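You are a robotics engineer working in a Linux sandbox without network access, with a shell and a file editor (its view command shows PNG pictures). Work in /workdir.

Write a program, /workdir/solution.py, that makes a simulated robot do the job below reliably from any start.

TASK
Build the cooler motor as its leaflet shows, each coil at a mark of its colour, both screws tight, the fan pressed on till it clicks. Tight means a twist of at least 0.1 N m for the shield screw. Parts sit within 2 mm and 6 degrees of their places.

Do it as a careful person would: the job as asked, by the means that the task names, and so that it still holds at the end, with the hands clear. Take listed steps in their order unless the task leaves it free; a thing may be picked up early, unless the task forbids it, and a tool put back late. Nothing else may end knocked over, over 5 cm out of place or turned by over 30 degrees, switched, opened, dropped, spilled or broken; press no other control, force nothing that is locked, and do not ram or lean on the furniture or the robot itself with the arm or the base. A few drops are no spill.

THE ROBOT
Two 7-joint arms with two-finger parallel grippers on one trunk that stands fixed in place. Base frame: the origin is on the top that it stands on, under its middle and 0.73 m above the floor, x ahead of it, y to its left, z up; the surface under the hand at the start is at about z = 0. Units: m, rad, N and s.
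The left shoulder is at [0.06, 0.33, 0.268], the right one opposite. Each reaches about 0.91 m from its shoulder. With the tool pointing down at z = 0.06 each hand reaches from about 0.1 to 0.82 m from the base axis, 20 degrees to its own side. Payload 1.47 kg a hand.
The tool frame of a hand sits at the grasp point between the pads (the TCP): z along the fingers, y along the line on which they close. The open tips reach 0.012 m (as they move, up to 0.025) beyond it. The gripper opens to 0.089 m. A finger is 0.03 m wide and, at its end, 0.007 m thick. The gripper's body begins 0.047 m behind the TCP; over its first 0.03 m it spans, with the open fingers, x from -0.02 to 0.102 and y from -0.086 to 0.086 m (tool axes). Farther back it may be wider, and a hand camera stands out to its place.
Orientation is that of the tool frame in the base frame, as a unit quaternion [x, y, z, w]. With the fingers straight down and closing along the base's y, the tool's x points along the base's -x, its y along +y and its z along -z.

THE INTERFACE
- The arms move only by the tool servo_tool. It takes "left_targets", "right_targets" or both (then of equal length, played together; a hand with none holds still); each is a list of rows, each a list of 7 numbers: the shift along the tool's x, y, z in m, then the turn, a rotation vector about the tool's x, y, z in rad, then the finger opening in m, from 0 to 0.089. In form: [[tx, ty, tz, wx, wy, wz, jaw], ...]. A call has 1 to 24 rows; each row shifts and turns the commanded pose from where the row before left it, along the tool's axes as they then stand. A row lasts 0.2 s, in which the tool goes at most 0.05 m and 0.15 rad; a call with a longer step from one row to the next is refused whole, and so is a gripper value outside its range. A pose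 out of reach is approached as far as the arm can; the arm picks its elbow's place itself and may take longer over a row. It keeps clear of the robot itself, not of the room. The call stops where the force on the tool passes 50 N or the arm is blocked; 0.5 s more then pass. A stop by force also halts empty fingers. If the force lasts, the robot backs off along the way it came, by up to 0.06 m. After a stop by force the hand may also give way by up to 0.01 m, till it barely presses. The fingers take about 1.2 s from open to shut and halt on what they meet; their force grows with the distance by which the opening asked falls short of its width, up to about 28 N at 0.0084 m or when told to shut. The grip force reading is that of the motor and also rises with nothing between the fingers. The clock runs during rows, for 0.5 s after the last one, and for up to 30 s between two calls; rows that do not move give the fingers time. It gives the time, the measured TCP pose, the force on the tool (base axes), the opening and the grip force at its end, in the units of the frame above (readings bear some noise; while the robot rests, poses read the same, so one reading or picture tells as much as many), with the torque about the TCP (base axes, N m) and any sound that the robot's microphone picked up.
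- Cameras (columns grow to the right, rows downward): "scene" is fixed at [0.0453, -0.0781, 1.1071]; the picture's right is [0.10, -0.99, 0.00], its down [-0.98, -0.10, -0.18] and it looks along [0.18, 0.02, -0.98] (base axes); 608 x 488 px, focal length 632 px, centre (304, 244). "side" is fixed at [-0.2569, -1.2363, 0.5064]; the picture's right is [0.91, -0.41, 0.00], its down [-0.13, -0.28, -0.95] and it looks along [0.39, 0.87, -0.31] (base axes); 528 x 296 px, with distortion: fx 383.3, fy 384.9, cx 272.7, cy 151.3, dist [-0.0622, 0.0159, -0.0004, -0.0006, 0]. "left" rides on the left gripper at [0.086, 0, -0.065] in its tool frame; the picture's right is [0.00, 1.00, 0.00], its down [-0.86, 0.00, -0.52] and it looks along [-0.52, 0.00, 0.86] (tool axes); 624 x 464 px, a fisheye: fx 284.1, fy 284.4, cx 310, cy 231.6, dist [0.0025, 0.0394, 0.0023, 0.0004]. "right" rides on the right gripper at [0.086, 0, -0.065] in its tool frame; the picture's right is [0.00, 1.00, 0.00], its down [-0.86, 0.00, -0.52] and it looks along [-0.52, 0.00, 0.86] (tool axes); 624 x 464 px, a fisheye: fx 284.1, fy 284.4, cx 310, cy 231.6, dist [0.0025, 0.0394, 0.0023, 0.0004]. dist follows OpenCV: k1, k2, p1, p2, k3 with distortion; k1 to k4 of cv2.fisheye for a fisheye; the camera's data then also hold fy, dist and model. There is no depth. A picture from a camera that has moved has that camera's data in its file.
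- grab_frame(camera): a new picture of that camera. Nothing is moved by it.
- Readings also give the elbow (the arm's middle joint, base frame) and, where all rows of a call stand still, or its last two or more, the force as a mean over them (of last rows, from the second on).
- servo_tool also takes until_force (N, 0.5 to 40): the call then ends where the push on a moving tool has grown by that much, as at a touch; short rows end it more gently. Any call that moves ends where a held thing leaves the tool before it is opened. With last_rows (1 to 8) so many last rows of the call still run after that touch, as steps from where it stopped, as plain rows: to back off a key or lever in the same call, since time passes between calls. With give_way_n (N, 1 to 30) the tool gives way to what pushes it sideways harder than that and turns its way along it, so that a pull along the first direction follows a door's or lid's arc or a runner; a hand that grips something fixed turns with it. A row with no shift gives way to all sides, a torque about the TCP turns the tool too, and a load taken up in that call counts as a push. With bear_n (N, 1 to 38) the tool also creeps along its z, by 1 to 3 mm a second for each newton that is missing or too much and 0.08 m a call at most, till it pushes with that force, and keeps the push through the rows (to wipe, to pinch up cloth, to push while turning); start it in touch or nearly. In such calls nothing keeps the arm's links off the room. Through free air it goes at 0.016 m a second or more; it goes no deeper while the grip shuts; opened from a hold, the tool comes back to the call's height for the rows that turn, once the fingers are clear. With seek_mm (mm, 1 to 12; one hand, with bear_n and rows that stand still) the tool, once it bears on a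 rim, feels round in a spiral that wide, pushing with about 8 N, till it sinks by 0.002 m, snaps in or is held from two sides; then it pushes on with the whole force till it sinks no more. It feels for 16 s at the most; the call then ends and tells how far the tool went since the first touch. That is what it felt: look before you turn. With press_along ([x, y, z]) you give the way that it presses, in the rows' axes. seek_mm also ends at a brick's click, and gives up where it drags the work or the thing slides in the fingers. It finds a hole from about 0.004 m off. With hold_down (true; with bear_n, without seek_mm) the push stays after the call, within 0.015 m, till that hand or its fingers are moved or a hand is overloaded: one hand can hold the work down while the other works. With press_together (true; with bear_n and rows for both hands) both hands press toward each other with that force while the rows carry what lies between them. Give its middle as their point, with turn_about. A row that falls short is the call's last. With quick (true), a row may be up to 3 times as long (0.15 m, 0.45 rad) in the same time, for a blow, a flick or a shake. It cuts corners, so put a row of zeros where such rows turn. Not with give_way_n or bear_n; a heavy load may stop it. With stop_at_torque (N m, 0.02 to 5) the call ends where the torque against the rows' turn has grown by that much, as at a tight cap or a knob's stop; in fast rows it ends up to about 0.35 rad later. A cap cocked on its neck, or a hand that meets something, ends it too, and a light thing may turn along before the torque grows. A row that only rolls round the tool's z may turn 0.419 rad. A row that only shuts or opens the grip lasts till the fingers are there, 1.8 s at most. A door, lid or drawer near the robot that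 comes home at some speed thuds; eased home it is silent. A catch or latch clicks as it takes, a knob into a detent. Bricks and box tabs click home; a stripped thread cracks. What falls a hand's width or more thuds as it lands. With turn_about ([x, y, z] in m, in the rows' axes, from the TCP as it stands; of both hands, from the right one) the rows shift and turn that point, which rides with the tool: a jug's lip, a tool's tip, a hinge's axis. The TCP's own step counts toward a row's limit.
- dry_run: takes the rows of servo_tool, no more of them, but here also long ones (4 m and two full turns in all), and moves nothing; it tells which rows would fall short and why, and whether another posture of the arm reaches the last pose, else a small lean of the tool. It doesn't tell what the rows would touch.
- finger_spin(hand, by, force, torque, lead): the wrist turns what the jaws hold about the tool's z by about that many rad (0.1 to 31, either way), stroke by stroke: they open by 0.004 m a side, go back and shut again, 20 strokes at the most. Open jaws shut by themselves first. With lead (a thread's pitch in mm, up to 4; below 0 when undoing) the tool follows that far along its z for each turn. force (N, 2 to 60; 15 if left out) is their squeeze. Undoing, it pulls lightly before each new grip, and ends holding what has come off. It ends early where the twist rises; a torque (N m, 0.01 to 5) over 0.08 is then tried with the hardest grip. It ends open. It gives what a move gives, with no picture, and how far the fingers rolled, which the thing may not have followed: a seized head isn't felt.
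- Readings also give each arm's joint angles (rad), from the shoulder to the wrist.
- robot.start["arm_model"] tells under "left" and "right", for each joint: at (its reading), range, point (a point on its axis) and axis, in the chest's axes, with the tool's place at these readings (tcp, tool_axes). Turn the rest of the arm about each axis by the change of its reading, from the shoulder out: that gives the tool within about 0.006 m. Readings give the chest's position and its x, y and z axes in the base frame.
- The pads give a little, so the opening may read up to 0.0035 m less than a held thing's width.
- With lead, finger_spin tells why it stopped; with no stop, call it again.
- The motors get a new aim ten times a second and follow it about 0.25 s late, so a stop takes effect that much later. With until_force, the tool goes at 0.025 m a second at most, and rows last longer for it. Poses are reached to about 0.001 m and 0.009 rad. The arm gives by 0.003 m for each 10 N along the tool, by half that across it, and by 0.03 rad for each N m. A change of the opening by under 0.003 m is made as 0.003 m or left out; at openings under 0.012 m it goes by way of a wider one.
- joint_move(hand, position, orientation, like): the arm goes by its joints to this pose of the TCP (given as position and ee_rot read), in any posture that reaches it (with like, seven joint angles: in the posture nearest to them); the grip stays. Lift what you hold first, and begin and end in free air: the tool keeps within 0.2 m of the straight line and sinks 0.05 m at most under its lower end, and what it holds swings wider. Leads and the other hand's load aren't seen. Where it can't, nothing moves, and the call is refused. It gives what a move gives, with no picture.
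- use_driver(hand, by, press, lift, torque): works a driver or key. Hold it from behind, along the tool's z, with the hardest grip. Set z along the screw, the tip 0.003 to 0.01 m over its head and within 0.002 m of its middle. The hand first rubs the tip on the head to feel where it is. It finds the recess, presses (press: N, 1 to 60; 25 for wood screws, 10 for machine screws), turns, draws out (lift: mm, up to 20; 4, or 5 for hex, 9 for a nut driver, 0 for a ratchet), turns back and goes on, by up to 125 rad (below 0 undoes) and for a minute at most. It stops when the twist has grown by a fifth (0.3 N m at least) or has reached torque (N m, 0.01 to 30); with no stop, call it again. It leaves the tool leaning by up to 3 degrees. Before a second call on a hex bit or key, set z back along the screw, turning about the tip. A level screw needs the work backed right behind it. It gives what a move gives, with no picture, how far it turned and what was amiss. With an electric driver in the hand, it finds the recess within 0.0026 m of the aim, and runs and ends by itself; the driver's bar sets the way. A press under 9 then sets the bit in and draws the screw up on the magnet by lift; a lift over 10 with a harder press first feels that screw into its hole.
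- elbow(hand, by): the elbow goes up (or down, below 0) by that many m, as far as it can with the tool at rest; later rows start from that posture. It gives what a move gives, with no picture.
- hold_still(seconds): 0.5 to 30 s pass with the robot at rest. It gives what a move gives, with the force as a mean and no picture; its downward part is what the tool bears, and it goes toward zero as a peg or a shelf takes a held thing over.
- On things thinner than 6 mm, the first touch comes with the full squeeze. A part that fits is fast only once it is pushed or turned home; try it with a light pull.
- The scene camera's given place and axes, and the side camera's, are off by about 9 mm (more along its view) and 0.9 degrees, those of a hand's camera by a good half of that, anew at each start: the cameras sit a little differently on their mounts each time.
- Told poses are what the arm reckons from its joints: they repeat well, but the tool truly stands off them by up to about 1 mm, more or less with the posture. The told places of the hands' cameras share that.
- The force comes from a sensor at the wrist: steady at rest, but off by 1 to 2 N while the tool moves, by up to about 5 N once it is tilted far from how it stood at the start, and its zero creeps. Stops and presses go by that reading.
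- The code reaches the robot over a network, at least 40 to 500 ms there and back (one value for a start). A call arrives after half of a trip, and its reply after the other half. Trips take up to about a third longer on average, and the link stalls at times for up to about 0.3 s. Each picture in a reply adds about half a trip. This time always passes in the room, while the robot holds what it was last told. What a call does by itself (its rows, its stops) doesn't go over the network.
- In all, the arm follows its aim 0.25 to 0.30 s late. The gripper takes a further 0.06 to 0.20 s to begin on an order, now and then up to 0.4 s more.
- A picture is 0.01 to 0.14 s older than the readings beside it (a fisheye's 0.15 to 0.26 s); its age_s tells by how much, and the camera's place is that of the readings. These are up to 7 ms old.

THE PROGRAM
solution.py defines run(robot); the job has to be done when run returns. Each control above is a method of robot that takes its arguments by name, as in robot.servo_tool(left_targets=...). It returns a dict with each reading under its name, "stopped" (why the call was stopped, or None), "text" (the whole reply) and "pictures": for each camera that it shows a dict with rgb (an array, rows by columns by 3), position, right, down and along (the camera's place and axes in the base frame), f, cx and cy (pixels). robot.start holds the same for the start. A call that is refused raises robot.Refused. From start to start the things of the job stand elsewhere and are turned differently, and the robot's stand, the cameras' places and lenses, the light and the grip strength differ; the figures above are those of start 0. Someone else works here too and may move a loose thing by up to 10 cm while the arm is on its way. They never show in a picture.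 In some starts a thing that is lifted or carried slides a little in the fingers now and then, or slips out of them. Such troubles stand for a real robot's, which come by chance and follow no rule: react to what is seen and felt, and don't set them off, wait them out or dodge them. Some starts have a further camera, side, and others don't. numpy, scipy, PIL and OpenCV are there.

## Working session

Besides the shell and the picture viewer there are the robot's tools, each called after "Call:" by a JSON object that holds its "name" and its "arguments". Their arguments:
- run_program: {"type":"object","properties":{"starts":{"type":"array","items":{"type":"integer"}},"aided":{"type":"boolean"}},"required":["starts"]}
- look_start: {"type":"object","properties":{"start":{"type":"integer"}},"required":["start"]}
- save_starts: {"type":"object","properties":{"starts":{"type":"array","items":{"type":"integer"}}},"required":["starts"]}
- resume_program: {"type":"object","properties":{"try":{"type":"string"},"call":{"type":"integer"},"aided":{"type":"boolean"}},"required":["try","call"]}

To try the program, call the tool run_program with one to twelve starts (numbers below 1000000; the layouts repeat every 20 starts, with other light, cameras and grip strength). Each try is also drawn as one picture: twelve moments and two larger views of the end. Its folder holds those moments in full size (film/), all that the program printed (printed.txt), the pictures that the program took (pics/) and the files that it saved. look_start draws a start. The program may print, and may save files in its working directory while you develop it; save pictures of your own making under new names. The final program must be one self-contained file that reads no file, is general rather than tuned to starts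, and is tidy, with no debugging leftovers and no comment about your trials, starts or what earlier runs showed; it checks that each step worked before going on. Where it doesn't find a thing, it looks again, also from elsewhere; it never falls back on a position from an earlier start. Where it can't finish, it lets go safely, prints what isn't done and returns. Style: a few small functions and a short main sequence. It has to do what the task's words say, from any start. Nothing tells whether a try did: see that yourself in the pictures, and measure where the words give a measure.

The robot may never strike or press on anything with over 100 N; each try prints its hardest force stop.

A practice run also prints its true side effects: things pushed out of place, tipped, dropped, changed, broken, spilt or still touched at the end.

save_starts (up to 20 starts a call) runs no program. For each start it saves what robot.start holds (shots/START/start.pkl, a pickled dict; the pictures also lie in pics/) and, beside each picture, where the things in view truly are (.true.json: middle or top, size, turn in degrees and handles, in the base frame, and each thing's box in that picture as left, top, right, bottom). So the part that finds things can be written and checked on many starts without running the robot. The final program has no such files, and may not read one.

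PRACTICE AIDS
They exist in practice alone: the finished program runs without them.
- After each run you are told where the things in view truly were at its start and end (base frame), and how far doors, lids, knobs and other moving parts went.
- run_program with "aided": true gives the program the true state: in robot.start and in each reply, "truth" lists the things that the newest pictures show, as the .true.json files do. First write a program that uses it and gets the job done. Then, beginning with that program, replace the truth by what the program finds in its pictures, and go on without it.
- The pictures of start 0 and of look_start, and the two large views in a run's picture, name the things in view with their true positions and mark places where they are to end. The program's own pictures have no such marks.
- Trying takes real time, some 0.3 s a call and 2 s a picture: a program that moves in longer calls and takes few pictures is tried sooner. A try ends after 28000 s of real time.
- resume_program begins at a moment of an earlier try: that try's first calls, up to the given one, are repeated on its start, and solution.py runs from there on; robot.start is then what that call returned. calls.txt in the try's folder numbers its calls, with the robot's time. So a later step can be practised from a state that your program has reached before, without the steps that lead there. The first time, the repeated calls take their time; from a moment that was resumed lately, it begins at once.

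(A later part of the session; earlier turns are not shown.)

```bash
cd /workdir; cat src/c_vision.py
```

```text
# ---------------------------------------------------------------- seeing

class View:
    """A picture of a hand's fisheye camera; `offset` is how the camera truly sits on its mount,
    `links` are the solids of the arms that may be in the way."""

    def __init__(self, picture, tool, gap, offset, links=()):
        self.picture, self.tool, self.offset = picture, tool, offset
        self.told = told_pose(picture)
        self.rgb = picture["rgb"]
        self.focal, self.middle = np.array([picture["f"], picture["fy"]]), np.array([picture["cx"], picture["cy"]])
        rows, columns = self.rgb.shape[:2]
        rays = self.rays(np.dstack(np.meshgrid(np.arange(columns), np.arange(rows)))[::2, ::2]).reshape(-1, 3)
        free = cast(gripper(round(gap / MM))[:-1], tool, self.eye, rays)[1] < 0
        free &= cast(links, np.eye(4), self.eye, rays)[1] < 0
        free &= rays @ self.camera[:3, 2] > np.cos(LENS_ANGLE)
        small = self.rgb[::2, ::2]
        self.free = cv2.resize(cv2.erode(free.reshape(small.shape[:2]).astype(np.uint8), np.ones((5, 5))),
                               (columns, rows), interpolation=cv2.INTER_NEAREST)
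        self.wood = wood_colour(small.reshape(-1, 3)[free & (rays[:, 2] < -0.4)])

    @lru_cache(maxsize=128)
    def _votes(self, colour):
        return np.int16(1000 * votes(tints(self.rgb, self.wood), colour) * self.free)

    def votes(self, colour, pixels):
        return picked(self._votes(colour), pixels) / np.float32(1000)

    @property
    def camera(self):
        return self.told @ nudged(np.eye(4), self.offset)

    @property
    def eye(self):
        return self.camera[:3, 3]

    def _bent(self, angle):
        return angle * np.polyval([*self.picture["dist"][::-1], 1], angle ** 2)

    def project(self, points):
        local = carried(inverse(self.camera), points)
        side = np.hypot(local[..., 0], local[..., 1]) + 1e-12
        scale = self._bent(np.arctan2(side, local[..., 2])) / side
        return self.middle + self.focal * local[..., :2] * scale[..., None]

    def rays(self, pixels):
        flat = (pixels - self.middle) / self.focal
        side, angles = np.linalg.norm(flat, axis=-1, keepdims=True) + 1e-12, np.linspace(0, 1.6, 400)
        angle = np.interp(side, self._bent(angles), angles)
        return np.concatenate([flat / side * np.sin(angle), np.cos(angle)], -1) @ self.camera[:3, :3].T

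    def pixels(self, points):
        """Where rows of points appear, in the form that `picked` takes."""
        return self.project(points).astype(np.float32)

    def unexplained(self, things):
        """The free part of the picture that none of these things covers."""
        free = self.free.copy()
        for thing in things:
            if unit(thing.place - self.eye) @ self.camera[:3, 2] > 0.3 - 3 * thing.kind.radius:
                for points in thing.kind.skins:
                    hull = cv2.convexHull(self.project(carried(thing.at, points)).round().astype(np.int32))
                    cv2.polylines(cv2.fillConvexPoly(free, hull, 0), [hull], True, 0, 4)
        return free

    def shows(self, points):
        """Whether the gripper and the picture's rim leave these points visible."""
        return picked(self.free, self.pixels(np.atleast_2d(points)[None]))[0] > 0


def picked(image, pixels):
    return cv2.remap(image, pixels, None, cv2.INTER_LINEAR)


LENS_ANGLE = 1.08


def told_pose(picture):
    axes = np.array([picture["right"], picture["down"], picture["along"]]).T
    return pose(Rotation.from_matrix(axes).as_matrix(), picture["position"])


def tints(rgb, wood):
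    """Colours as compared with the bench's wood: redness, blueness and brightness, all as logarithms."""
    red, green, blue = cv2.split(np.log(rgb / np.float32(wood) + 0.06))
    return np.array([red - green, blue - green, (red + green + blue) / 3])


TINTS = {  # the mean of the three, and their spread
    "wood": (0.01, 0.0, -0.15, 0.035, 0.035, 0.45), "red": (1.0, 0.08, -0.65, 0.3, 0.13, 0.5),
    "yellow": (0.02, -0.85, 0.0, 0.12, 0.25, 0.4), "copper": (0.42, -0.28, -0.8, 0.25, 0.3, 0.55),
    "white": (-0.07, 0.15, 0.25, 0.08, 0.09, 0.35), "iron": (-0.07, 0.18, -0.65, 0.07, 0.09, 0.4),
    "black": (-0.08, 0.18, -1.0, 0.06, 0.08, 0.3), "card": (-0.14, 0.21, 0.5, 0.05, 0.06, 0.22),
    "blue": (-0.1, 0.45, -1.0, 0.12, 0.09, 0.6), "seal": (0.45, 0.21, -0.3, 0.25, 0.07, 0.4),
    "steel": (-0.06, 0.23, 0.2, 0.1, 0.07, 0.45), "grey": (-0.14, 0.23, 0.15, 0.04, 0.06, 0.35),
    "brass": (0.06, -0.2, -0.3, 0.09, 0.18, 0.6), "teal": (-0.54, 0.15, -0.4, 0.13, 0.06, 0.45),
    "screw": (-0.06, 0.14, -0.6, 0.06, 0.08, 0.5), "cream": (-0.12, 0.17, 0.45, 0.04, 0.05, 0.22),
    "brown": (0.3, -0.16, -0.55, 0.06, 0.07, 0.3), "stator": (-0.14, 0.24, -0.3, 0.06, 0.05, 0.35),
    "core": (-0.07, 0.15, -0.85, 0.06, 0.07, 0.35), "tab": (-0.03, 0.14, -0.7, 0.08, 0.08, 0.6)}
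STRONG = ("red", "yellow", "teal", "brown", "laden", "brass", "core")  # on upright faces the others mirror the bench


def votes(tint, colour):
    """From -1 to 1: how much more these tints look like that colour than like the bench or anything else."""
    def likelihood(name):
        mean, spread = np.float32(TINTS[name]).reshape(2, 3, 1, 1)
        return -0.5 * (((tint - mean) / spread) ** 2).sum(0) - np.log(spread).sum()
    if colour == "other":
        return -votes(tint, "wood")
    if colour == "hole":  # darker than all round it
        return np.tanh(4 * (cv2.morphologyEx(tint[2], cv2.MORPH_BLACKHAT, np.ones((31, 31))) - 0.3))
    if colour == "laden":  # the rail, with or without its rings
        return np.max([votes(tint, name) for name in ("brown", "seal", "blue", "steel")], axis=0)
    rival = np.maximum(likelihood("wood"), likelihood("brown") if colour == "brass" else -np.inf)
    vote = np.tanh((likelihood(colour) - np.logaddexp(rival, 0.0)) / 3)
    return cv2.morphologyEx(vote, cv2.MORPH_CLOSE, np.ones((21, 21))) if colour == "card" else vote  # over its drawings


def wood_colour(colours):
    """The bench's colour, from pixels of which many show it."""
    red, green, blue = colours.T
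    wood = (red > 0.95 * green) & (red < 1.7 * green) & (blue < 0.9 * red) & (blue > 0.45 * green) & (green > 45)
    return np.median(colours[wood] if wood.sum() > 200 else colours, axis=0) + 1e-3


class Patch:
    """A square part of a view, as a pinhole camera would see it that looks straight at a point."""

    def __init__(self, view, centre, radius, size):
        self.eye, self.size = view.eye, size
        along = unit(centre - self.eye)
        right = unit(np.cross(along, view.camera[:3, :3] @ (0.4, 0.9, 0)))
        self.axes = np.array([right, np.cross(along, right), along])
        self.focal = size / 2 * length(centre - self.eye) / radius
        self.rays = self.ray(np.dstack(np.meshgrid(np.arange(size), np.arange(size))))
        pixels = view.pixels(self.eye + self.rays)
        self.rgb, self.free = picked(np.float32(view.rgb), pixels), picked(view.free, pixels) > 0
        self.wood = view.wood
        self.blur = max(0.6, 0.9 * self.focal / view.focal[0])

    def ray(self, pixels):
        flat = (np.asarray(pixels) - (self.size - 1) / 2) / self.focal
        return unit(flat @ self.axes[:2] + self.axes[2])

    def draw(self, solids, at):
        depth, face = cast(solids, at, self.eye, self.rays.reshape(-1, 3))
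        return depth.reshape(self.free.shape), face.reshape(self.free.shape)

    def nearest(self, things):
        """The distance, pixel by pixel, to the nearest of these things."""
        depths = [self.draw(thing.kind.solids, thing.at)[0] for thing in things]
        return np.min([np.full(self.free.shape, np.inf)] + depths, axis=0)


def blurred(image, sigma):
    return cv2.GaussianBlur(image.astype(np.float32), (0, 0), sigma)


def outline_terms(patch, kind, at, hidden, softness):
    """Least-squares terms that pull the borders of the drawn faces onto those of the picture, and how much
    of the picture's detail these borders explain."""
    depth, face = patch.draw(kind.solids, at)
    face, depth = kind.regions[face], np.minimum(depth, 9)
    free = patch.free & ~(hidden < np.where(face < 0, length(at[:3, 3] - patch.eye), depth))
    image = np.sqrt(np.maximum(patch.rgb, 0) / patch.wood)
    sigma = np.hypot(patch.blur, softness)
    drawn, slopes = np.zeros_like(image), np.zeros((2, *image.shape), np.float32)
    for number in np.unique(face):
        soft = blurred(face == number, sigma)
        weight = ((face == number) * free * blurred(face == number, patch.blur) ** 6)[..., None]
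        local = blurred(np.dstack([image * weight, weight]), 3 * patch.blur + softness)
        mean = (image * weight).sum((0, 1)) / (weight.sum() + 1e-9)
        colour = (local[..., :3] + 1e-4 * mean) / (local[..., 3:] + 1e-4)
        drawn += soft[..., None] * colour
        slopes += np.array(np.gradient(soft))[::-1, ..., None] * colour
    error = (blurred(image, softness) if softness else image) - drawn
    width = np.ones((2 * int(2 * sigma) + 1,) * 2, np.uint8)
    depth = cv2.erode(depth, width)
    used = (depth < 9) & (cv2.erode(free.astype(np.uint8), width) > 0) & (np.abs(slopes).sum((0, 3)) > 0.005)
    seen = patch.rays[used] * depth[used, None]
    local = seen @ patch.axes.T
    flow = patch.focal / local[:, 2, None, None] * (patch.axes[:2] - (local[:, :2] / local[:, 2:])[..., None] * patch.axes[2])
    flow = np.concatenate([flow, np.cross((seen + patch.eye - at[:3, 3])[:, None], flow)], -1)
    jacobian = -np.einsum("dnc,ndk->nck", slopes[:, used], flow)
    left, whole = (0.003 + (rest[used] ** 2).sum(1) for rest in (error, image - blurred(image, 3 * sigma)))
    weight = 1 / left / (4 * sigma ** 2)
    return (np.einsum("n,nck,ncl->kl", weight, jacobian, jacobian),
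            np.einsum("n,nck,nc->k", weight, jacobian, error[used]), np.log(whole / left).sum() / sigma ** 2)


def refine(kind, at, views, freedom, hiding=(), axes=np.eye(3)):
    """The pose at which the shape best fits the views, and how much of their detail it explains. `freedom` is the
    expected error along and about `axes` (mm, degrees); `hiding` are things that may stand in the way."""
    spread = np.kron(np.eye(2), axes) * np.r_[np.array(freedom[:3]) * MM, np.radians(freedom[3:])]
    size = int(np.clip(2 * kind.radius / 0.0005, 80, 220))
    patches = [Patch(view, at[:3, 3], 1.1 * kind.radius + 0.005, size) for view in views]
    hidden, total = [patch.nearest(hiding) for patch in patches], np.zeros(6)
    for softness in (2.5, 2.5, 1.5, 1.5, 0.7, 0, 0, 0):
        terms = [outline_terms(patch, kind, nudged(at, spread @ total), depth, softness)
                 for patch, depth in zip(patches, hidden)]
        normal, pull, explained = (sum(column) for column in zip(*terms))
        total += 1.3 * np.linalg.solve(spread.T @ normal @ spread + np.eye(6), spread.T @ pull - total)
    return nudged(at, spread @ total), explained


class Judge:
    """Scores poses of a shape near one place by the colours that a view has there: the shape's own colours on
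    it, and round it the bare bench, or at least not more of the shape's colour."""

    def __init__(self, kind, view, place, hiding):
        self.kind, self.view = kind, view
        self.patch = Patch(view, place, 1.25 * kind.radius + 0.005, 80 if kind in (RAIL, DRIVER) else 44)
        self.hidden = self.patch.nearest(hiding)

    def tally(self, at, shifts):
        """For each shift of the pose: the votes on the shape, their number, those round it, and their number."""
        kind, view, patch = self.kind, self.view, self.patch
        depth, face = patch.draw(kind.solids, at)
        upward = np.r_[kind.normals @ at[2, :3] > 0.35, False]
        colours = np.where(upward | np.isin(kind.colours, STRONG), kind.colours, "any")[face]
        depth = np.minimum(depth, 9)
        blur = 2 * int(min(1.5 * patch.blur, 3)) + 1
        rim = cv2.erode(depth, np.ones((blur, blur))) == 9
        depth = np.where(face < 0, cv2.erode(depth, np.ones((blur + 4, blur + 4))), depth)
        colours[face < 0] = "any"
        colours[rim] = np.where(np.isinf(self.hidden) & (kind is not LEAFLET), "wood", "rim")[rim]
        asked = (depth < 9) & (depth < self.hidden + 0.001) & (colours != "any")
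        sums = np.zeros((4, len(shifts)))
        if asked.any():
            points = patch.eye + patch.rays[asked] * depth[asked, None]
            still, along_x, along_y = view.pixels(points + np.array([[[0, 0, 0]], [[MM, 0, 0]], [[0, MM, 0]]]))
            pixels = still + np.tensordot(np.float32(shifts[:, :2] / MM), [along_x - still, along_y - still], 1)
            for colour in set(colours[asked]):
                these, row = np.ascontiguousarray(pixels[:, colours[asked] == colour]), 2 * (colour in ("wood", "rim"))
                sums[row + 1] += picked(view.free, these).sum(1)
                if colour != "rim":
                    sums[row] += view.votes(colour, these).sum(1) * (0.4 if row else 1)
                if row:
                    sums[row] -= 0.6 * np.maximum(view.votes(kind.key, these), 0).sum(1)
        return sums


def level_shifts(reach, count):
    return np.array([(x, y, 0) for x in np.linspace(-reach, reach, count) for y in np.linspace(-reach, reach, count)])


def likeness(kind, at, views, hiding=()):
    """Up to 1: how well the views agree that the shape is there; 0 if they hardly show it."""
    sums = sum(Judge(kind, view, at[:3, 3], hiding).tally(at, np.zeros((1, 3))) for view in views)[:, 0]
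    return float(sums[0] / (sums[1] + 10) + sums[2] / (sums[3] + 10))


def best_poses(kind, poses, views, reach, hiding=()):
    """These poses, each moved level by up to `reach` to where the views vote most for it: the best few."""
    def ranked(candidates, shifts):
        judges = [Judge(kind, view, candidates[0][:3, 3], hiding) for view in views]
        totals = [sum(judge.tally(at, shifts) for judge in judges)[::2].sum(0) for at in candidates]
        return [(total.max(), shift(*shifts[total.argmax()]) @ at) for total, at in zip(totals, candidates)]

    step = min(0.2 * kind.radius, 0.8 * kind.spot * MM)
    rough = sorted(ranked(poses, level_shifts(reach, 2 * int(reach / step) + 3)), key=lambda pair: -pair[0])
    fine = [ranked([at], level_shifts(step, 7))[0] for _, at in rough[:6]]
    return [at for _, at in sorted(fine, key=lambda pair: -pair[0])]


def hints(kind, colour, views, area, hiding):
    """Places within the area (x from, to; y from, to) that have a spot of that colour and bare bench nearby,
    best first."""
    spacing = max(0.002, kind.spot * MM / 5)
    height = 0.5 * kind.poses((0, 0, 0))[0][2, 3] + 0.006
    x, y = np.meshgrid(np.arange(*area[0], spacing), np.arange(*area[1], spacing))
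    grid, sums = np.dstack([x, y, np.full(x.shape, height)]), np.zeros((3, *x.shape))
    for view in views:
        rows = np.abs(y[:, 0] - view.eye[1]) < 0.25 + view.eye[2] / 2
        if not rows.any():
            continue
        pixels = view.pixels(grid[rows])
        weight = picked(view.unexplained(hiding), pixels) * (0.09 / ((grid[rows] - view.eye) ** 2).sum(2)) ** 3
        sums[:, rows] += weight * np.array([np.maximum(view.votes(colour, pixels), 0), view.votes("wood", pixels) > -0.2,
                                            np.ones(weight.shape)])
    share, wood = sums[:2] / (sums[2] + 0.02)
    sigma = kind.spot * MM / spacing
    spots = blurred(share, sigma) - 0.7 * blurred(share, 2.5 * sigma)
    peaks = (spots == cv2.dilate(spots, np.ones((5, 5)))) & (spots > 0.04)
    peaks &= blurred(wood, (0.02 + kind.radius / 2) / spacing) > 0.1
    return grid[peaks][np.argsort(-spots[peaks])]


def leaflet_pose(at, views):
    """The leaflet is too large for one picture. This is the pose near `at` at which, in all views together,
    its foot and its sides part the white of the card from the rest."""
    foot = shift(-0.097, 0, -0.132)
    for reach in (0.03, 0.03, 0.012, 0.012, 0.005, 0.0025):
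        rims = [[(-out, y, 0) for y in np.linspace(-0.18, 0.18, 13)]
                + [(up, side * (0.21 + out), 0) for up in np.linspace(0.04, 0.2, 6) for side in (1, -1)] for out in both(reach)]
        poses = [at @ foot @ shift(*step) @ turn("z", angle) for step in level_shifts(reach, 5)
                 for angle in np.linspace(-250, 250, 5) * reach]
        inner, outer = np.stack([carried(guess @ turn("y", -59.7), rims) for guess in poses], 1)
        scores = sum(view.votes("card", view.pixels(inner)) - 1.5 * np.maximum(view.votes("card", view.pixels(outer)), 0)
                     for view in views)
        at = poses[scores.sum(1).argmax()] @ inverse(foot)
    return at
```

```bash
cd /workdir; cat src/d_arm.py src/e_bench.py
```

```text
# ---------------------------------------------------------------- the arms

OPEN, SPARE, LONGEST_STRETCH = 0.089, 0.007, 0.635


class Trouble(Exception):
    """A step did not go as planned and has to be tried anew."""


@dataclass(eq=False)
class Hold:
    tool: np.ndarray  # in the thing's frame
    width: float
    cost: float
    opening: float  # on the way to the thing


def tool_down(place, camera_heading, pitch=0.0):
    """Fingers down, the camera on the side of that heading; pitch swings the fingers toward the camera's side."""
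    return shift(*place) @ turn("z", camera_heading) @ turn("x", 180) @ turn("y", pitch)


class Arm:
    """One arm: `tool` is where it stands, `aim` where it was told to, `grasp` the held thing's pose in the tool."""

    def __init__(self, robot, side):
        self.robot, self.side = robot, side
        model, chest = robot.start["arm_model"][side], np.array(robot.start["chest position"])
        self.zero, self.limits = np.array(model["at"]), np.array(model["range"])
        self.axes, self.pivots = unit(np.array(model["axis"])), np.array(model["point"]) + chest
        self.zero_tool = pose(Rotation.from_matrix(np.array(model["tool_axes"]).T).as_matrix(), model["tcp"] + chest)
        self.base = self.pivots[0] * (1, 1, 0)
        self.offset, self.mounts, self.held, self.grasp = np.zeros(6), [], None, None
        self.parked = self.clicked = False
        self.read(robot.start)
        self.aim, self.jaw = self.tool, OPEN

    def read(self, reply):
        self.tool = pose(Rotation.from_quat(reply[f"{self.side}_ee_rot"]).as_matrix(), reply[f"{self.side}_position"])
        self.gap, self.angles = reply[f"{self.side}_finger_gap"], np.array(reply[f"{self.side}_joint angles"])
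        self.push = reply[f"{self.side}_ft_force"][2]
        self.clicked |= bool(re.search("heard:.*(snap|click)", reply["text"]))
        if self.held:
            self.held.at = self.tool @ self.grasp
            if self.gap < 0.003 or "left the tool" in (reply["stopped"] or ""):
                lost, self.held, self.aim = self.held, None, self.tool
                lost.score = 0.0
                raise Trouble(f"the {lost.kind.name} slipped out")
        return reply

    def view(self, picture, links):
        """The view for a picture just taken; the camera's told place is steadier than the tool's."""
        self.mounts.append(inverse(self.tool) @ told_pose(picture))
        mount = np.mean(self.mounts, axis=0)
        self.mount = pose(Rotation.from_matrix(mount[:3, :3]).as_matrix(), mount[:3, 3])
        return View(picture, told_pose(picture) @ inverse(self.mount), self.gap, self.offset, links)

    def outline(self):
        """Points of the gripper and its load, in the tool frame."""
        hand = gripper_skin(round(max(self.gap, self.jaw) / MM))
        return np.r_[hand, carried(self.grasp, self.held.kind.corners)] if self.held else hand

    def links(self, with_hand):
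        pivots = self.chain(self.angles[None])[1][0]
        hand = [tube(pivots[4], self.tool[:3, 3], 110)] if with_hand else []
        return [tube(pivots[1], pivots[3], 65), tube(pivots[3], pivots[4], 65)] + hand

    def chain(self, angles):
        """For rows of joint angles: the tool poses, a point on each joint's axis, and these axes."""
        at, pivots, axes = np.tile(np.eye(4), (len(angles), 1, 1)), [], []
        for pivot, axis, change in zip(self.pivots, self.axes, (angles - self.zero).T):
            pivots.append(at[:, :3, :3] @ pivot + at[:, :3, 3])
            axes.append(at[:, :3, :3] @ axis)
            joint = np.tile(np.eye(4), (len(angles), 1, 1))
            joint[:, :3, :3] = Rotation.from_rotvec(change[:, None] * axis).as_matrix()
            joint[:, :3, 3] = pivot - joint[:, :3, :3] @ pivot
            at = at @ joint
        return at @ self.zero_tool, np.stack(pivots, 1), np.stack(axes, 1)

    def postures(self, tools):
        """Joint angles for each tool pose, and how awkward they are (infinite where out of reach)."""
        tools = np.array(tools)
        wrists = tools[:, :3, 3] - 0.25 * tools[:, :3, 2] - self.base
        angles = np.tile([0, 0.2, 0, 1.4, 0, 1.2, 0], (len(tools), 1))
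        angles[:, 0] = np.arctan2(wrists[:, 1], wrists[:, 0]) * self.axes[0, 2]
        at, _, axes = self.chain(angles)
        angles[:, 6] = np.arctan2((np.cross(at[:, :3, 0], tools[:, :3, 0]) * axes[:, 6]).sum(1),
                                  (at[:, :3, 0] * tools[:, :3, 0]).sum(1))
        ease, bounded = np.array([1, 1, 0.15, 1, 1, 1, 1]), [1, 3, 5]
        for _ in range(25):
            at, pivots, axes = self.chain(angles)
            turning = Rotation.from_matrix(tools[:, :3, :3] @ at[:, :3, :3].transpose(0, 2, 1)).as_rotvec()
            error = np.c_[tools[:, :3, 3] - at[:, :3, 3], 0.3 * turning]
            rates = np.concatenate([np.cross(axes, at[:, None, :3, 3] - pivots), 0.3 * axes], 2) * ease[:, None]
            step = (rates @ np.linalg.solve(rates.transpose(0, 2, 1) @ rates + 1e-4 * np.eye(6), error[..., None]))[..., 0]
            angles += ease * step / np.maximum(1, 2 * np.abs(step).max(1, keepdims=True))
            angles[:, bounded] = np.clip(angles[:, bounded], *(self.limits[bounded] + (0.08, -0.08)).T)
        angles = (angles + np.pi) % (2 * np.pi) - np.pi
        spare = np.minimum(angles - self.limits[:, 0], self.limits[:, 1] - angles)
        stretch = np.linalg.norm(pivots[:, 4] - pivots[:, 1], axis=1)
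        cost = (np.abs(angles[:, 2]) + 0.3 * np.abs(angles[:, 4]) + 3 * np.maximum(0.4 - spare, 0).sum(1)
                + 30 * np.maximum(stretch - 0.6, 0) + 0.05 * np.abs(angles[:, 6]))
        reached = (np.linalg.norm(error, axis=1) < 0.001) & (spare.min(1) > 0.07) & (stretch < LONGEST_STRETCH)
        return angles, np.where(reached, cost, np.inf)

    def short_of(self, tool):
        return length(step_between(self.tool, tool) * (1, 1, 1, 0.1, 0.1, 0.1))

    def jump(self, tool, angles):
        """Goes there by the joints; False if the robot finds no way."""
        try:
            self.read(self.robot.joint_move(
                hand=self.side, position=tool[:3, 3].tolist(), like=np.clip(angles, *self.limits.T).tolist(),
                orientation=Rotation.from_matrix(tool[:3, :3]).as_quat().tolist()))
        except self.robot.Refused:
            return False
        arrived = self.short_of(tool) < 0.004
        self.aim, self.parked = tool if arrived else self.tool, False
        return arrived

    def rows(self, rows, **options):
        targets = [[*map(float, row), float(self.jaw)] for row in rows]
        return self.read(self.robot.servo_tool(**{f"{self.side}_targets": targets}, **options))

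    def feel(self, tool, force=3, pace=0.0012):
        """Goes there in a straight line at `pace` m a row till it meets that force; gives the way left."""
        whole = step_between(self.aim, tool)
        count = int(max(length(whole[:3]) / pace, length(whole[3:]) / 0.14)) + 1
        way = [nudged(self.aim, whole * index / count) for index in range(count + 1)]
        for first in range(0, count, 24):
            part = way[first:first + 25]
            stopped = self.rows([step_between(np.eye(4), inverse(a) @ b) for a, b in zip(part, part[1:])],
                                **{"until_force": force} if force else {})["stopped"]
            self.aim = part[-1]
            if stopped:
                along = unit(whole[:3] + 1e-9)
                on_line = shift(*along * (along @ (self.tool - self.aim)[:3, 3])) @ self.aim
                self.aim = on_line if "row's line" in stopped else self.tool
                break
        return self.short_of(tool)

    def slide(self, tool, force=None):
        """Goes there in a straight line that should be free."""
        if self.feel(tool, force, pace=0.025) > 0.004:
            raise Trouble(f"the {self.side} hand was held up")

    def rise(self, height):
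        self.feel(shift(z=height) @ self.aim, force=None, pace=0.02)

    def grip(self, opening):
        if opening != self.jaw:
            self.jaw = min(opening, OPEN)
            self.rows([np.zeros(6)])

    def hold(self):
        return Hold(inverse(self.grasp), self.gap, 0, self.gap + SPARE + 0.001)

    def release(self):
        self.held = None
        self.grip(self.hold().opening)

    def bear(self, way, force, **options):
        """Presses along a way in base axes."""
        reply = self.rows([np.zeros(6)] * 8, bear_n=force, press_along=(way @ self.tool[:3, :3]).tolist(), **options)
        self.aim = self.tool
        return reply


# ---------------------------------------------------------------- what is known of the bench

KINDS = (HOUSING, SHIELD, BLOCK, DRIVER, FAN, RED_COIL, YELLOW_COIL, ROTOR, RAIL, BEARING, WASHER, SPACER,
         SLINGER, SCREW)
SURE = 0.25  # the likeness from which a thing counts as seen
DEBUG = False


def best_views(views, place, radius, count):
    """The views that show most of what lies round a place, from nearest by."""
    def poorness(view):
        shown = view.shows(place + level_shifts(0.6 * radius, 3)).mean()
        return (length(view.eye - place) ** 2 + 4 * radius ** 2) / (view.eye[2] * shown ** 2 + 1e-9)
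    return [view for view in sorted(views, key=poorness)[:count] if poorness(view) < 100]


def square(place, reach):
    return [(middle - reach, middle + reach) for middle in place[:2]]


class Bench:
    """The arms and the things seen so far. A thing with a score of 0 has gone from its place."""

    def __init__(self, robot):
        self.robot, self.arms = robot, [Arm(robot, side) for side in ("left", "right")]
        self.stands = [Thing(POST, np.eye(4), 1)] + [Thing(COLUMN, shift(*arm.base), 1) for arm in self.arms]
        self.things, self.mistakes, self.area = [], [], ((-0.02, 0.72), (-0.6, 0.3))
        self.marks = {RED_COIL: [], YELLOW_COIL: []}

    def other(self, arm):
        return self.arms[1 - self.arms.index(arm)]

    def look(self, arm, reply=None):
        reply = reply or self.robot.grab_frame(camera=arm.side)
        load = [solid.placed(arm.held.at) for solid in arm.held.kind.solids] if arm.held else []
        return arm.view(reply["pictures"][arm.side], load + arm.links(False) + self.other(arm).links(True))

    def of(self, kind):
        return [thing for thing in self.things if thing.kind is kind]

    def near(self, place, reach, but=None):
        return [thing for thing in self.stands + self.things
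                if thing is not but and thing.score and length(thing.place[:2] - place[:2]) < thing.kind.radius + reach]

    def room(self, tool, points, but=None):
        """How far these points of the tool keep off all things."""
        points = carried(tool, points)
        return min([0.03] + [clearance(thing.kind.solids, thing.at, points) for thing in self.near(tool[:3, 3], 0.25, but)])

    def floors(self, kind, place):
        """The heights on which a thing of that kind could rest about there."""
        supports = [thing for thing in self.near(place, 0.01) if thing.fitted or thing.kind in (RAIL, BLOCK)]
        if kind.radius > 0.03 or not supports:
            return {0.0, PEG_HEIGHT} if kind in (WASHER, BEARING) and not self.of(RAIL) else {0.0}
        rays = unit(level_shifts(0.005, 3) - (0, 0, 1))
        depths = [cast(thing.kind.solids, thing.at, place * (1, 1, 0) + (0, 0, 1), rays)[0] for thing in supports]
        return set(np.maximum(1 - np.min(depths, axis=0), 0).round(3).tolist())

    def locate(self, kind, views, place, reach, but=None):
        """The likeliest thing of that kind near a place, if any. Colours tell where it is, edges how it lies."""
        views = best_views(views, place, kind.radius, 3)
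        hiding, guesses, found = self.near(place, 0.08, but), [], []
        for floor, stance in product(self.floors(kind, place) if views else (), range(len(kind.stances))):
            poses = best_poses(kind, kind.poses(place, floor, stance), views[:2], reach, hiding)
            unlike = [at for at in poses if length(step_between(poses[0], at)[3:]) > 0.7]
            guesses += [(likeness(kind, at, views[:2], hiding), at) for at in [poses[0], *unlike[:1]]]
        guesses.sort(key=lambda guess: -guess[0])
        for score, at in guesses[:4]:
            if score > max(0.3 * SURE, guesses[0][0] - 0.25):
                tilt = 2 if kind is ROTOR and at[2, 2] < 0.99 else 0.01  # it may lean on something
                for _ in range(3 if kind in (DRIVER, RAIL) else 1):
                    at, explained = refine(kind, at, views[:2], (4, 4, 0.01, tilt, tilt, 10), hiding)
                thing = Thing(kind, at, likeness(kind, at, views, hiding))
                found.append((max(explained, 1) * (thing.score + 0.2), thing))
                if DEBUG: print("      ", kind.name, at[:3, 3].round(3), round(heading(at[:3, 0])), at[2].round(1)[:3], round(score, 2), round(thing.score, 2), round(explained))
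        return max(found, key=lambda pair: pair[0], default=(0, None))[1]

    def taken(self, found):
        """Whether a known thing is where this one seems to be."""
        return any(clearance(thing.kind.solids, thing.at, found.place[None]) < 0
                   or clearance(thing.kind.solids, thing.at, carried(found.at, found.kind.corners)) < -0.3 * found.kind.radius
                   or (thing.kind.key == found.kind.key and apart(thing.at, found.at) < 0.8 * found.kind.radius)
                   for thing in self.near(found.place, 0.05))

    def merit(self, thing):
        """A find's score, which counts less in an unusual stance, and for a screw right beside other things:
        their edges and shadows look like one."""
        unusual = abs(thing.at[2, 2] - thing.kind.stances[0][0][2, 2]) > 0.5
        crowded = thing.kind is SCREW and max(2 - self.room(thing.at, np.zeros((1, 3)), thing) / 0.004, 0)
        return thing.score / (1 + unusual + crowded)

    def search(self, kinds, views, area, on_top=False):
        """Adds what the views show of the things that are not yet known; with `on_top`, also on other things.
        A thing that has toppled may hide its telltale colour, so any unexplained spot is tried in the end."""
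        for kind, colour in [(kind, kind.key) for kind in kinds] + [(kind, "other") for kind in kinds if kind.radius < 0.06]:
            missing = kind.count - len(self.of(kind))
            if not missing:
                continue
            hiding = [thing for thing in self.near(np.zeros(3), np.inf)
                      if not (thing.kind is RAIL and kind in (WASHER, BEARING))
                      and not (on_top and thing.kind in (RAIL, BLOCK, HOUSING, SHIELD) and colour != "other")]
            places, found = hints(kind, colour, views, area, hiding), []
            for place in places[:missing + 9]:
                if sum(self.merit(thing) > 2 * SURE for thing in found) < missing:
                    thing = self.locate(kind, views, place, 0.075 if kind is DRIVER else 0.5 * kind.radius)
                    if thing and not self.taken(thing) and all(apart(thing.at, other.at) > 0.003 for other in found):
                        thing.score *= 0.7 ** sum(old.kind is kind and apart(old.at, thing.at) < 0.01 for old in self.mistakes)
                        found.append(thing)
            note(kind.name, colour, len(places), [(*t.place[:2].round(3).tolist(), round(t.score, 2)) for t in found])
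            for thing in sorted(found, key=self.merit, reverse=True):
                inside = all(low < value < high for value, (low, high) in zip(thing.place, area))
                if inside and thing.score > SURE and len(self.of(kind)) < kind.count and not self.taken(thing):
                    self.things.append(thing)

    def place_leaflet(self, views):
        self.search([LEAFLET], views, ((0.3, 0.85), self.area[1]))
        for leaflet in self.of(LEAFLET):
            leaflet.at = leaflet_pose(leaflet.at, views)

    def track(self, thing, views, freedom):
        """The thing's pose in these views, or None where the newest does not show it about there."""
        kind, hiding = thing.kind, self.near(thing.place, 0.12, thing)
        at = refine(kind, thing.at, views, freedom, hiding)[0]
        voted = best_poses(kind, [at], views[-1:], 0.015, hiding)[0]
        scores = [likeness(kind, guess, views[-1:], hiding) for guess in (at, voted)]
        note("track", kind.name, np.round(scores, 2), (step_between(thing.at, at) * (1e3, 1e3, 1e3, 57, 57, 57)).round(1),
             round(apart(at, voted) * 1e3, 1))
        return at if scores[0] > 0.4 * SURE and (apart(at, voted) < 0.004 or scores[0] > 0.85 * scores[1]) else None

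    def confirm(self, thing, views):
        """Measures a loose thing afresh from near by."""
        found = self.locate(thing.kind, views, thing.place, 0.012, thing)
        hiding = self.near(thing.place, 0.08, thing)
        if not found or found.score < 0.8 * SURE or likeness(thing.kind, found.at, views[-1:], hiding) < 0.4 * SURE:
            self.lose(thing)
            raise Trouble(f"the {thing.kind.name} is not where it was")
        at = thing.kind.nearest_twin(found.at, thing.at)
        step, thing.at, thing.score = step_between(thing.at, at), at, found.score
        note("confirm", thing.kind.name, round(found.score, 2), (step * (1e3, 1e3, 1e3, 57, 57, 57)).round(1))
        if length(step[3:]) > 0.4:
            raise Trouble(f"the {thing.kind.name} lies otherwise than it seemed")

    def lose(self, thing):
        thing.score, thing.fitted = 0.0, False
        self.mistakes.append(Thing(thing.kind, thing.at))

    def part(self, kind):
        return next((thing for thing in self.of(kind) if thing.fitted), None)

    @property
    def lead(self):
        """The part by which the motor is best seen."""
        return self.part(SHIELD) or self.part(HOUSING)

    @property
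    def motor(self):
        """The motor's pose on the bench's top."""
        return shift(z=-self.lead.place[2]) @ self.lead.at

    def track_motor(self, views):
        """Follows the motor, which stands loose."""
        lead = self.lead
        at = self.track(lead, views, (2, 2, 1 if len(views) > 1 else 0.1, 0.01, 0.01, 3))
        moved = at is None
        if moved:
            at = self.whereabouts(lead, views[-1:])
        change = shift(z=lead.place[2] - at[2, 3]) @ at @ inverse(lead.at)
        for thing in self.things:
            if thing.fitted:
                thing.at = change @ thing.at
        if moved:
            raise Trouble("the motor is not where it was")

    def whereabouts(self, lead, views):
        """The pose of the motor's leading part after the motor has been moved."""
        hiding = [thing for thing in self.near(lead.place, 0.25) if not thing.fitted]
        poses = [lead.at @ turn("z", angle) for angle in range(-90, 90, 6)]
        at = best_poses(lead.kind, poses, views, 0.11, hiding)[0]
        at = refine(lead.kind, at, views, (4, 4, 0.1, 0.01, 0.01, 8), hiding)[0]
        return at if likeness(lead.kind, at, views, hiding) > 0.5 * SURE else lead.at


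def note(*words):
    print("   ", *words)
```

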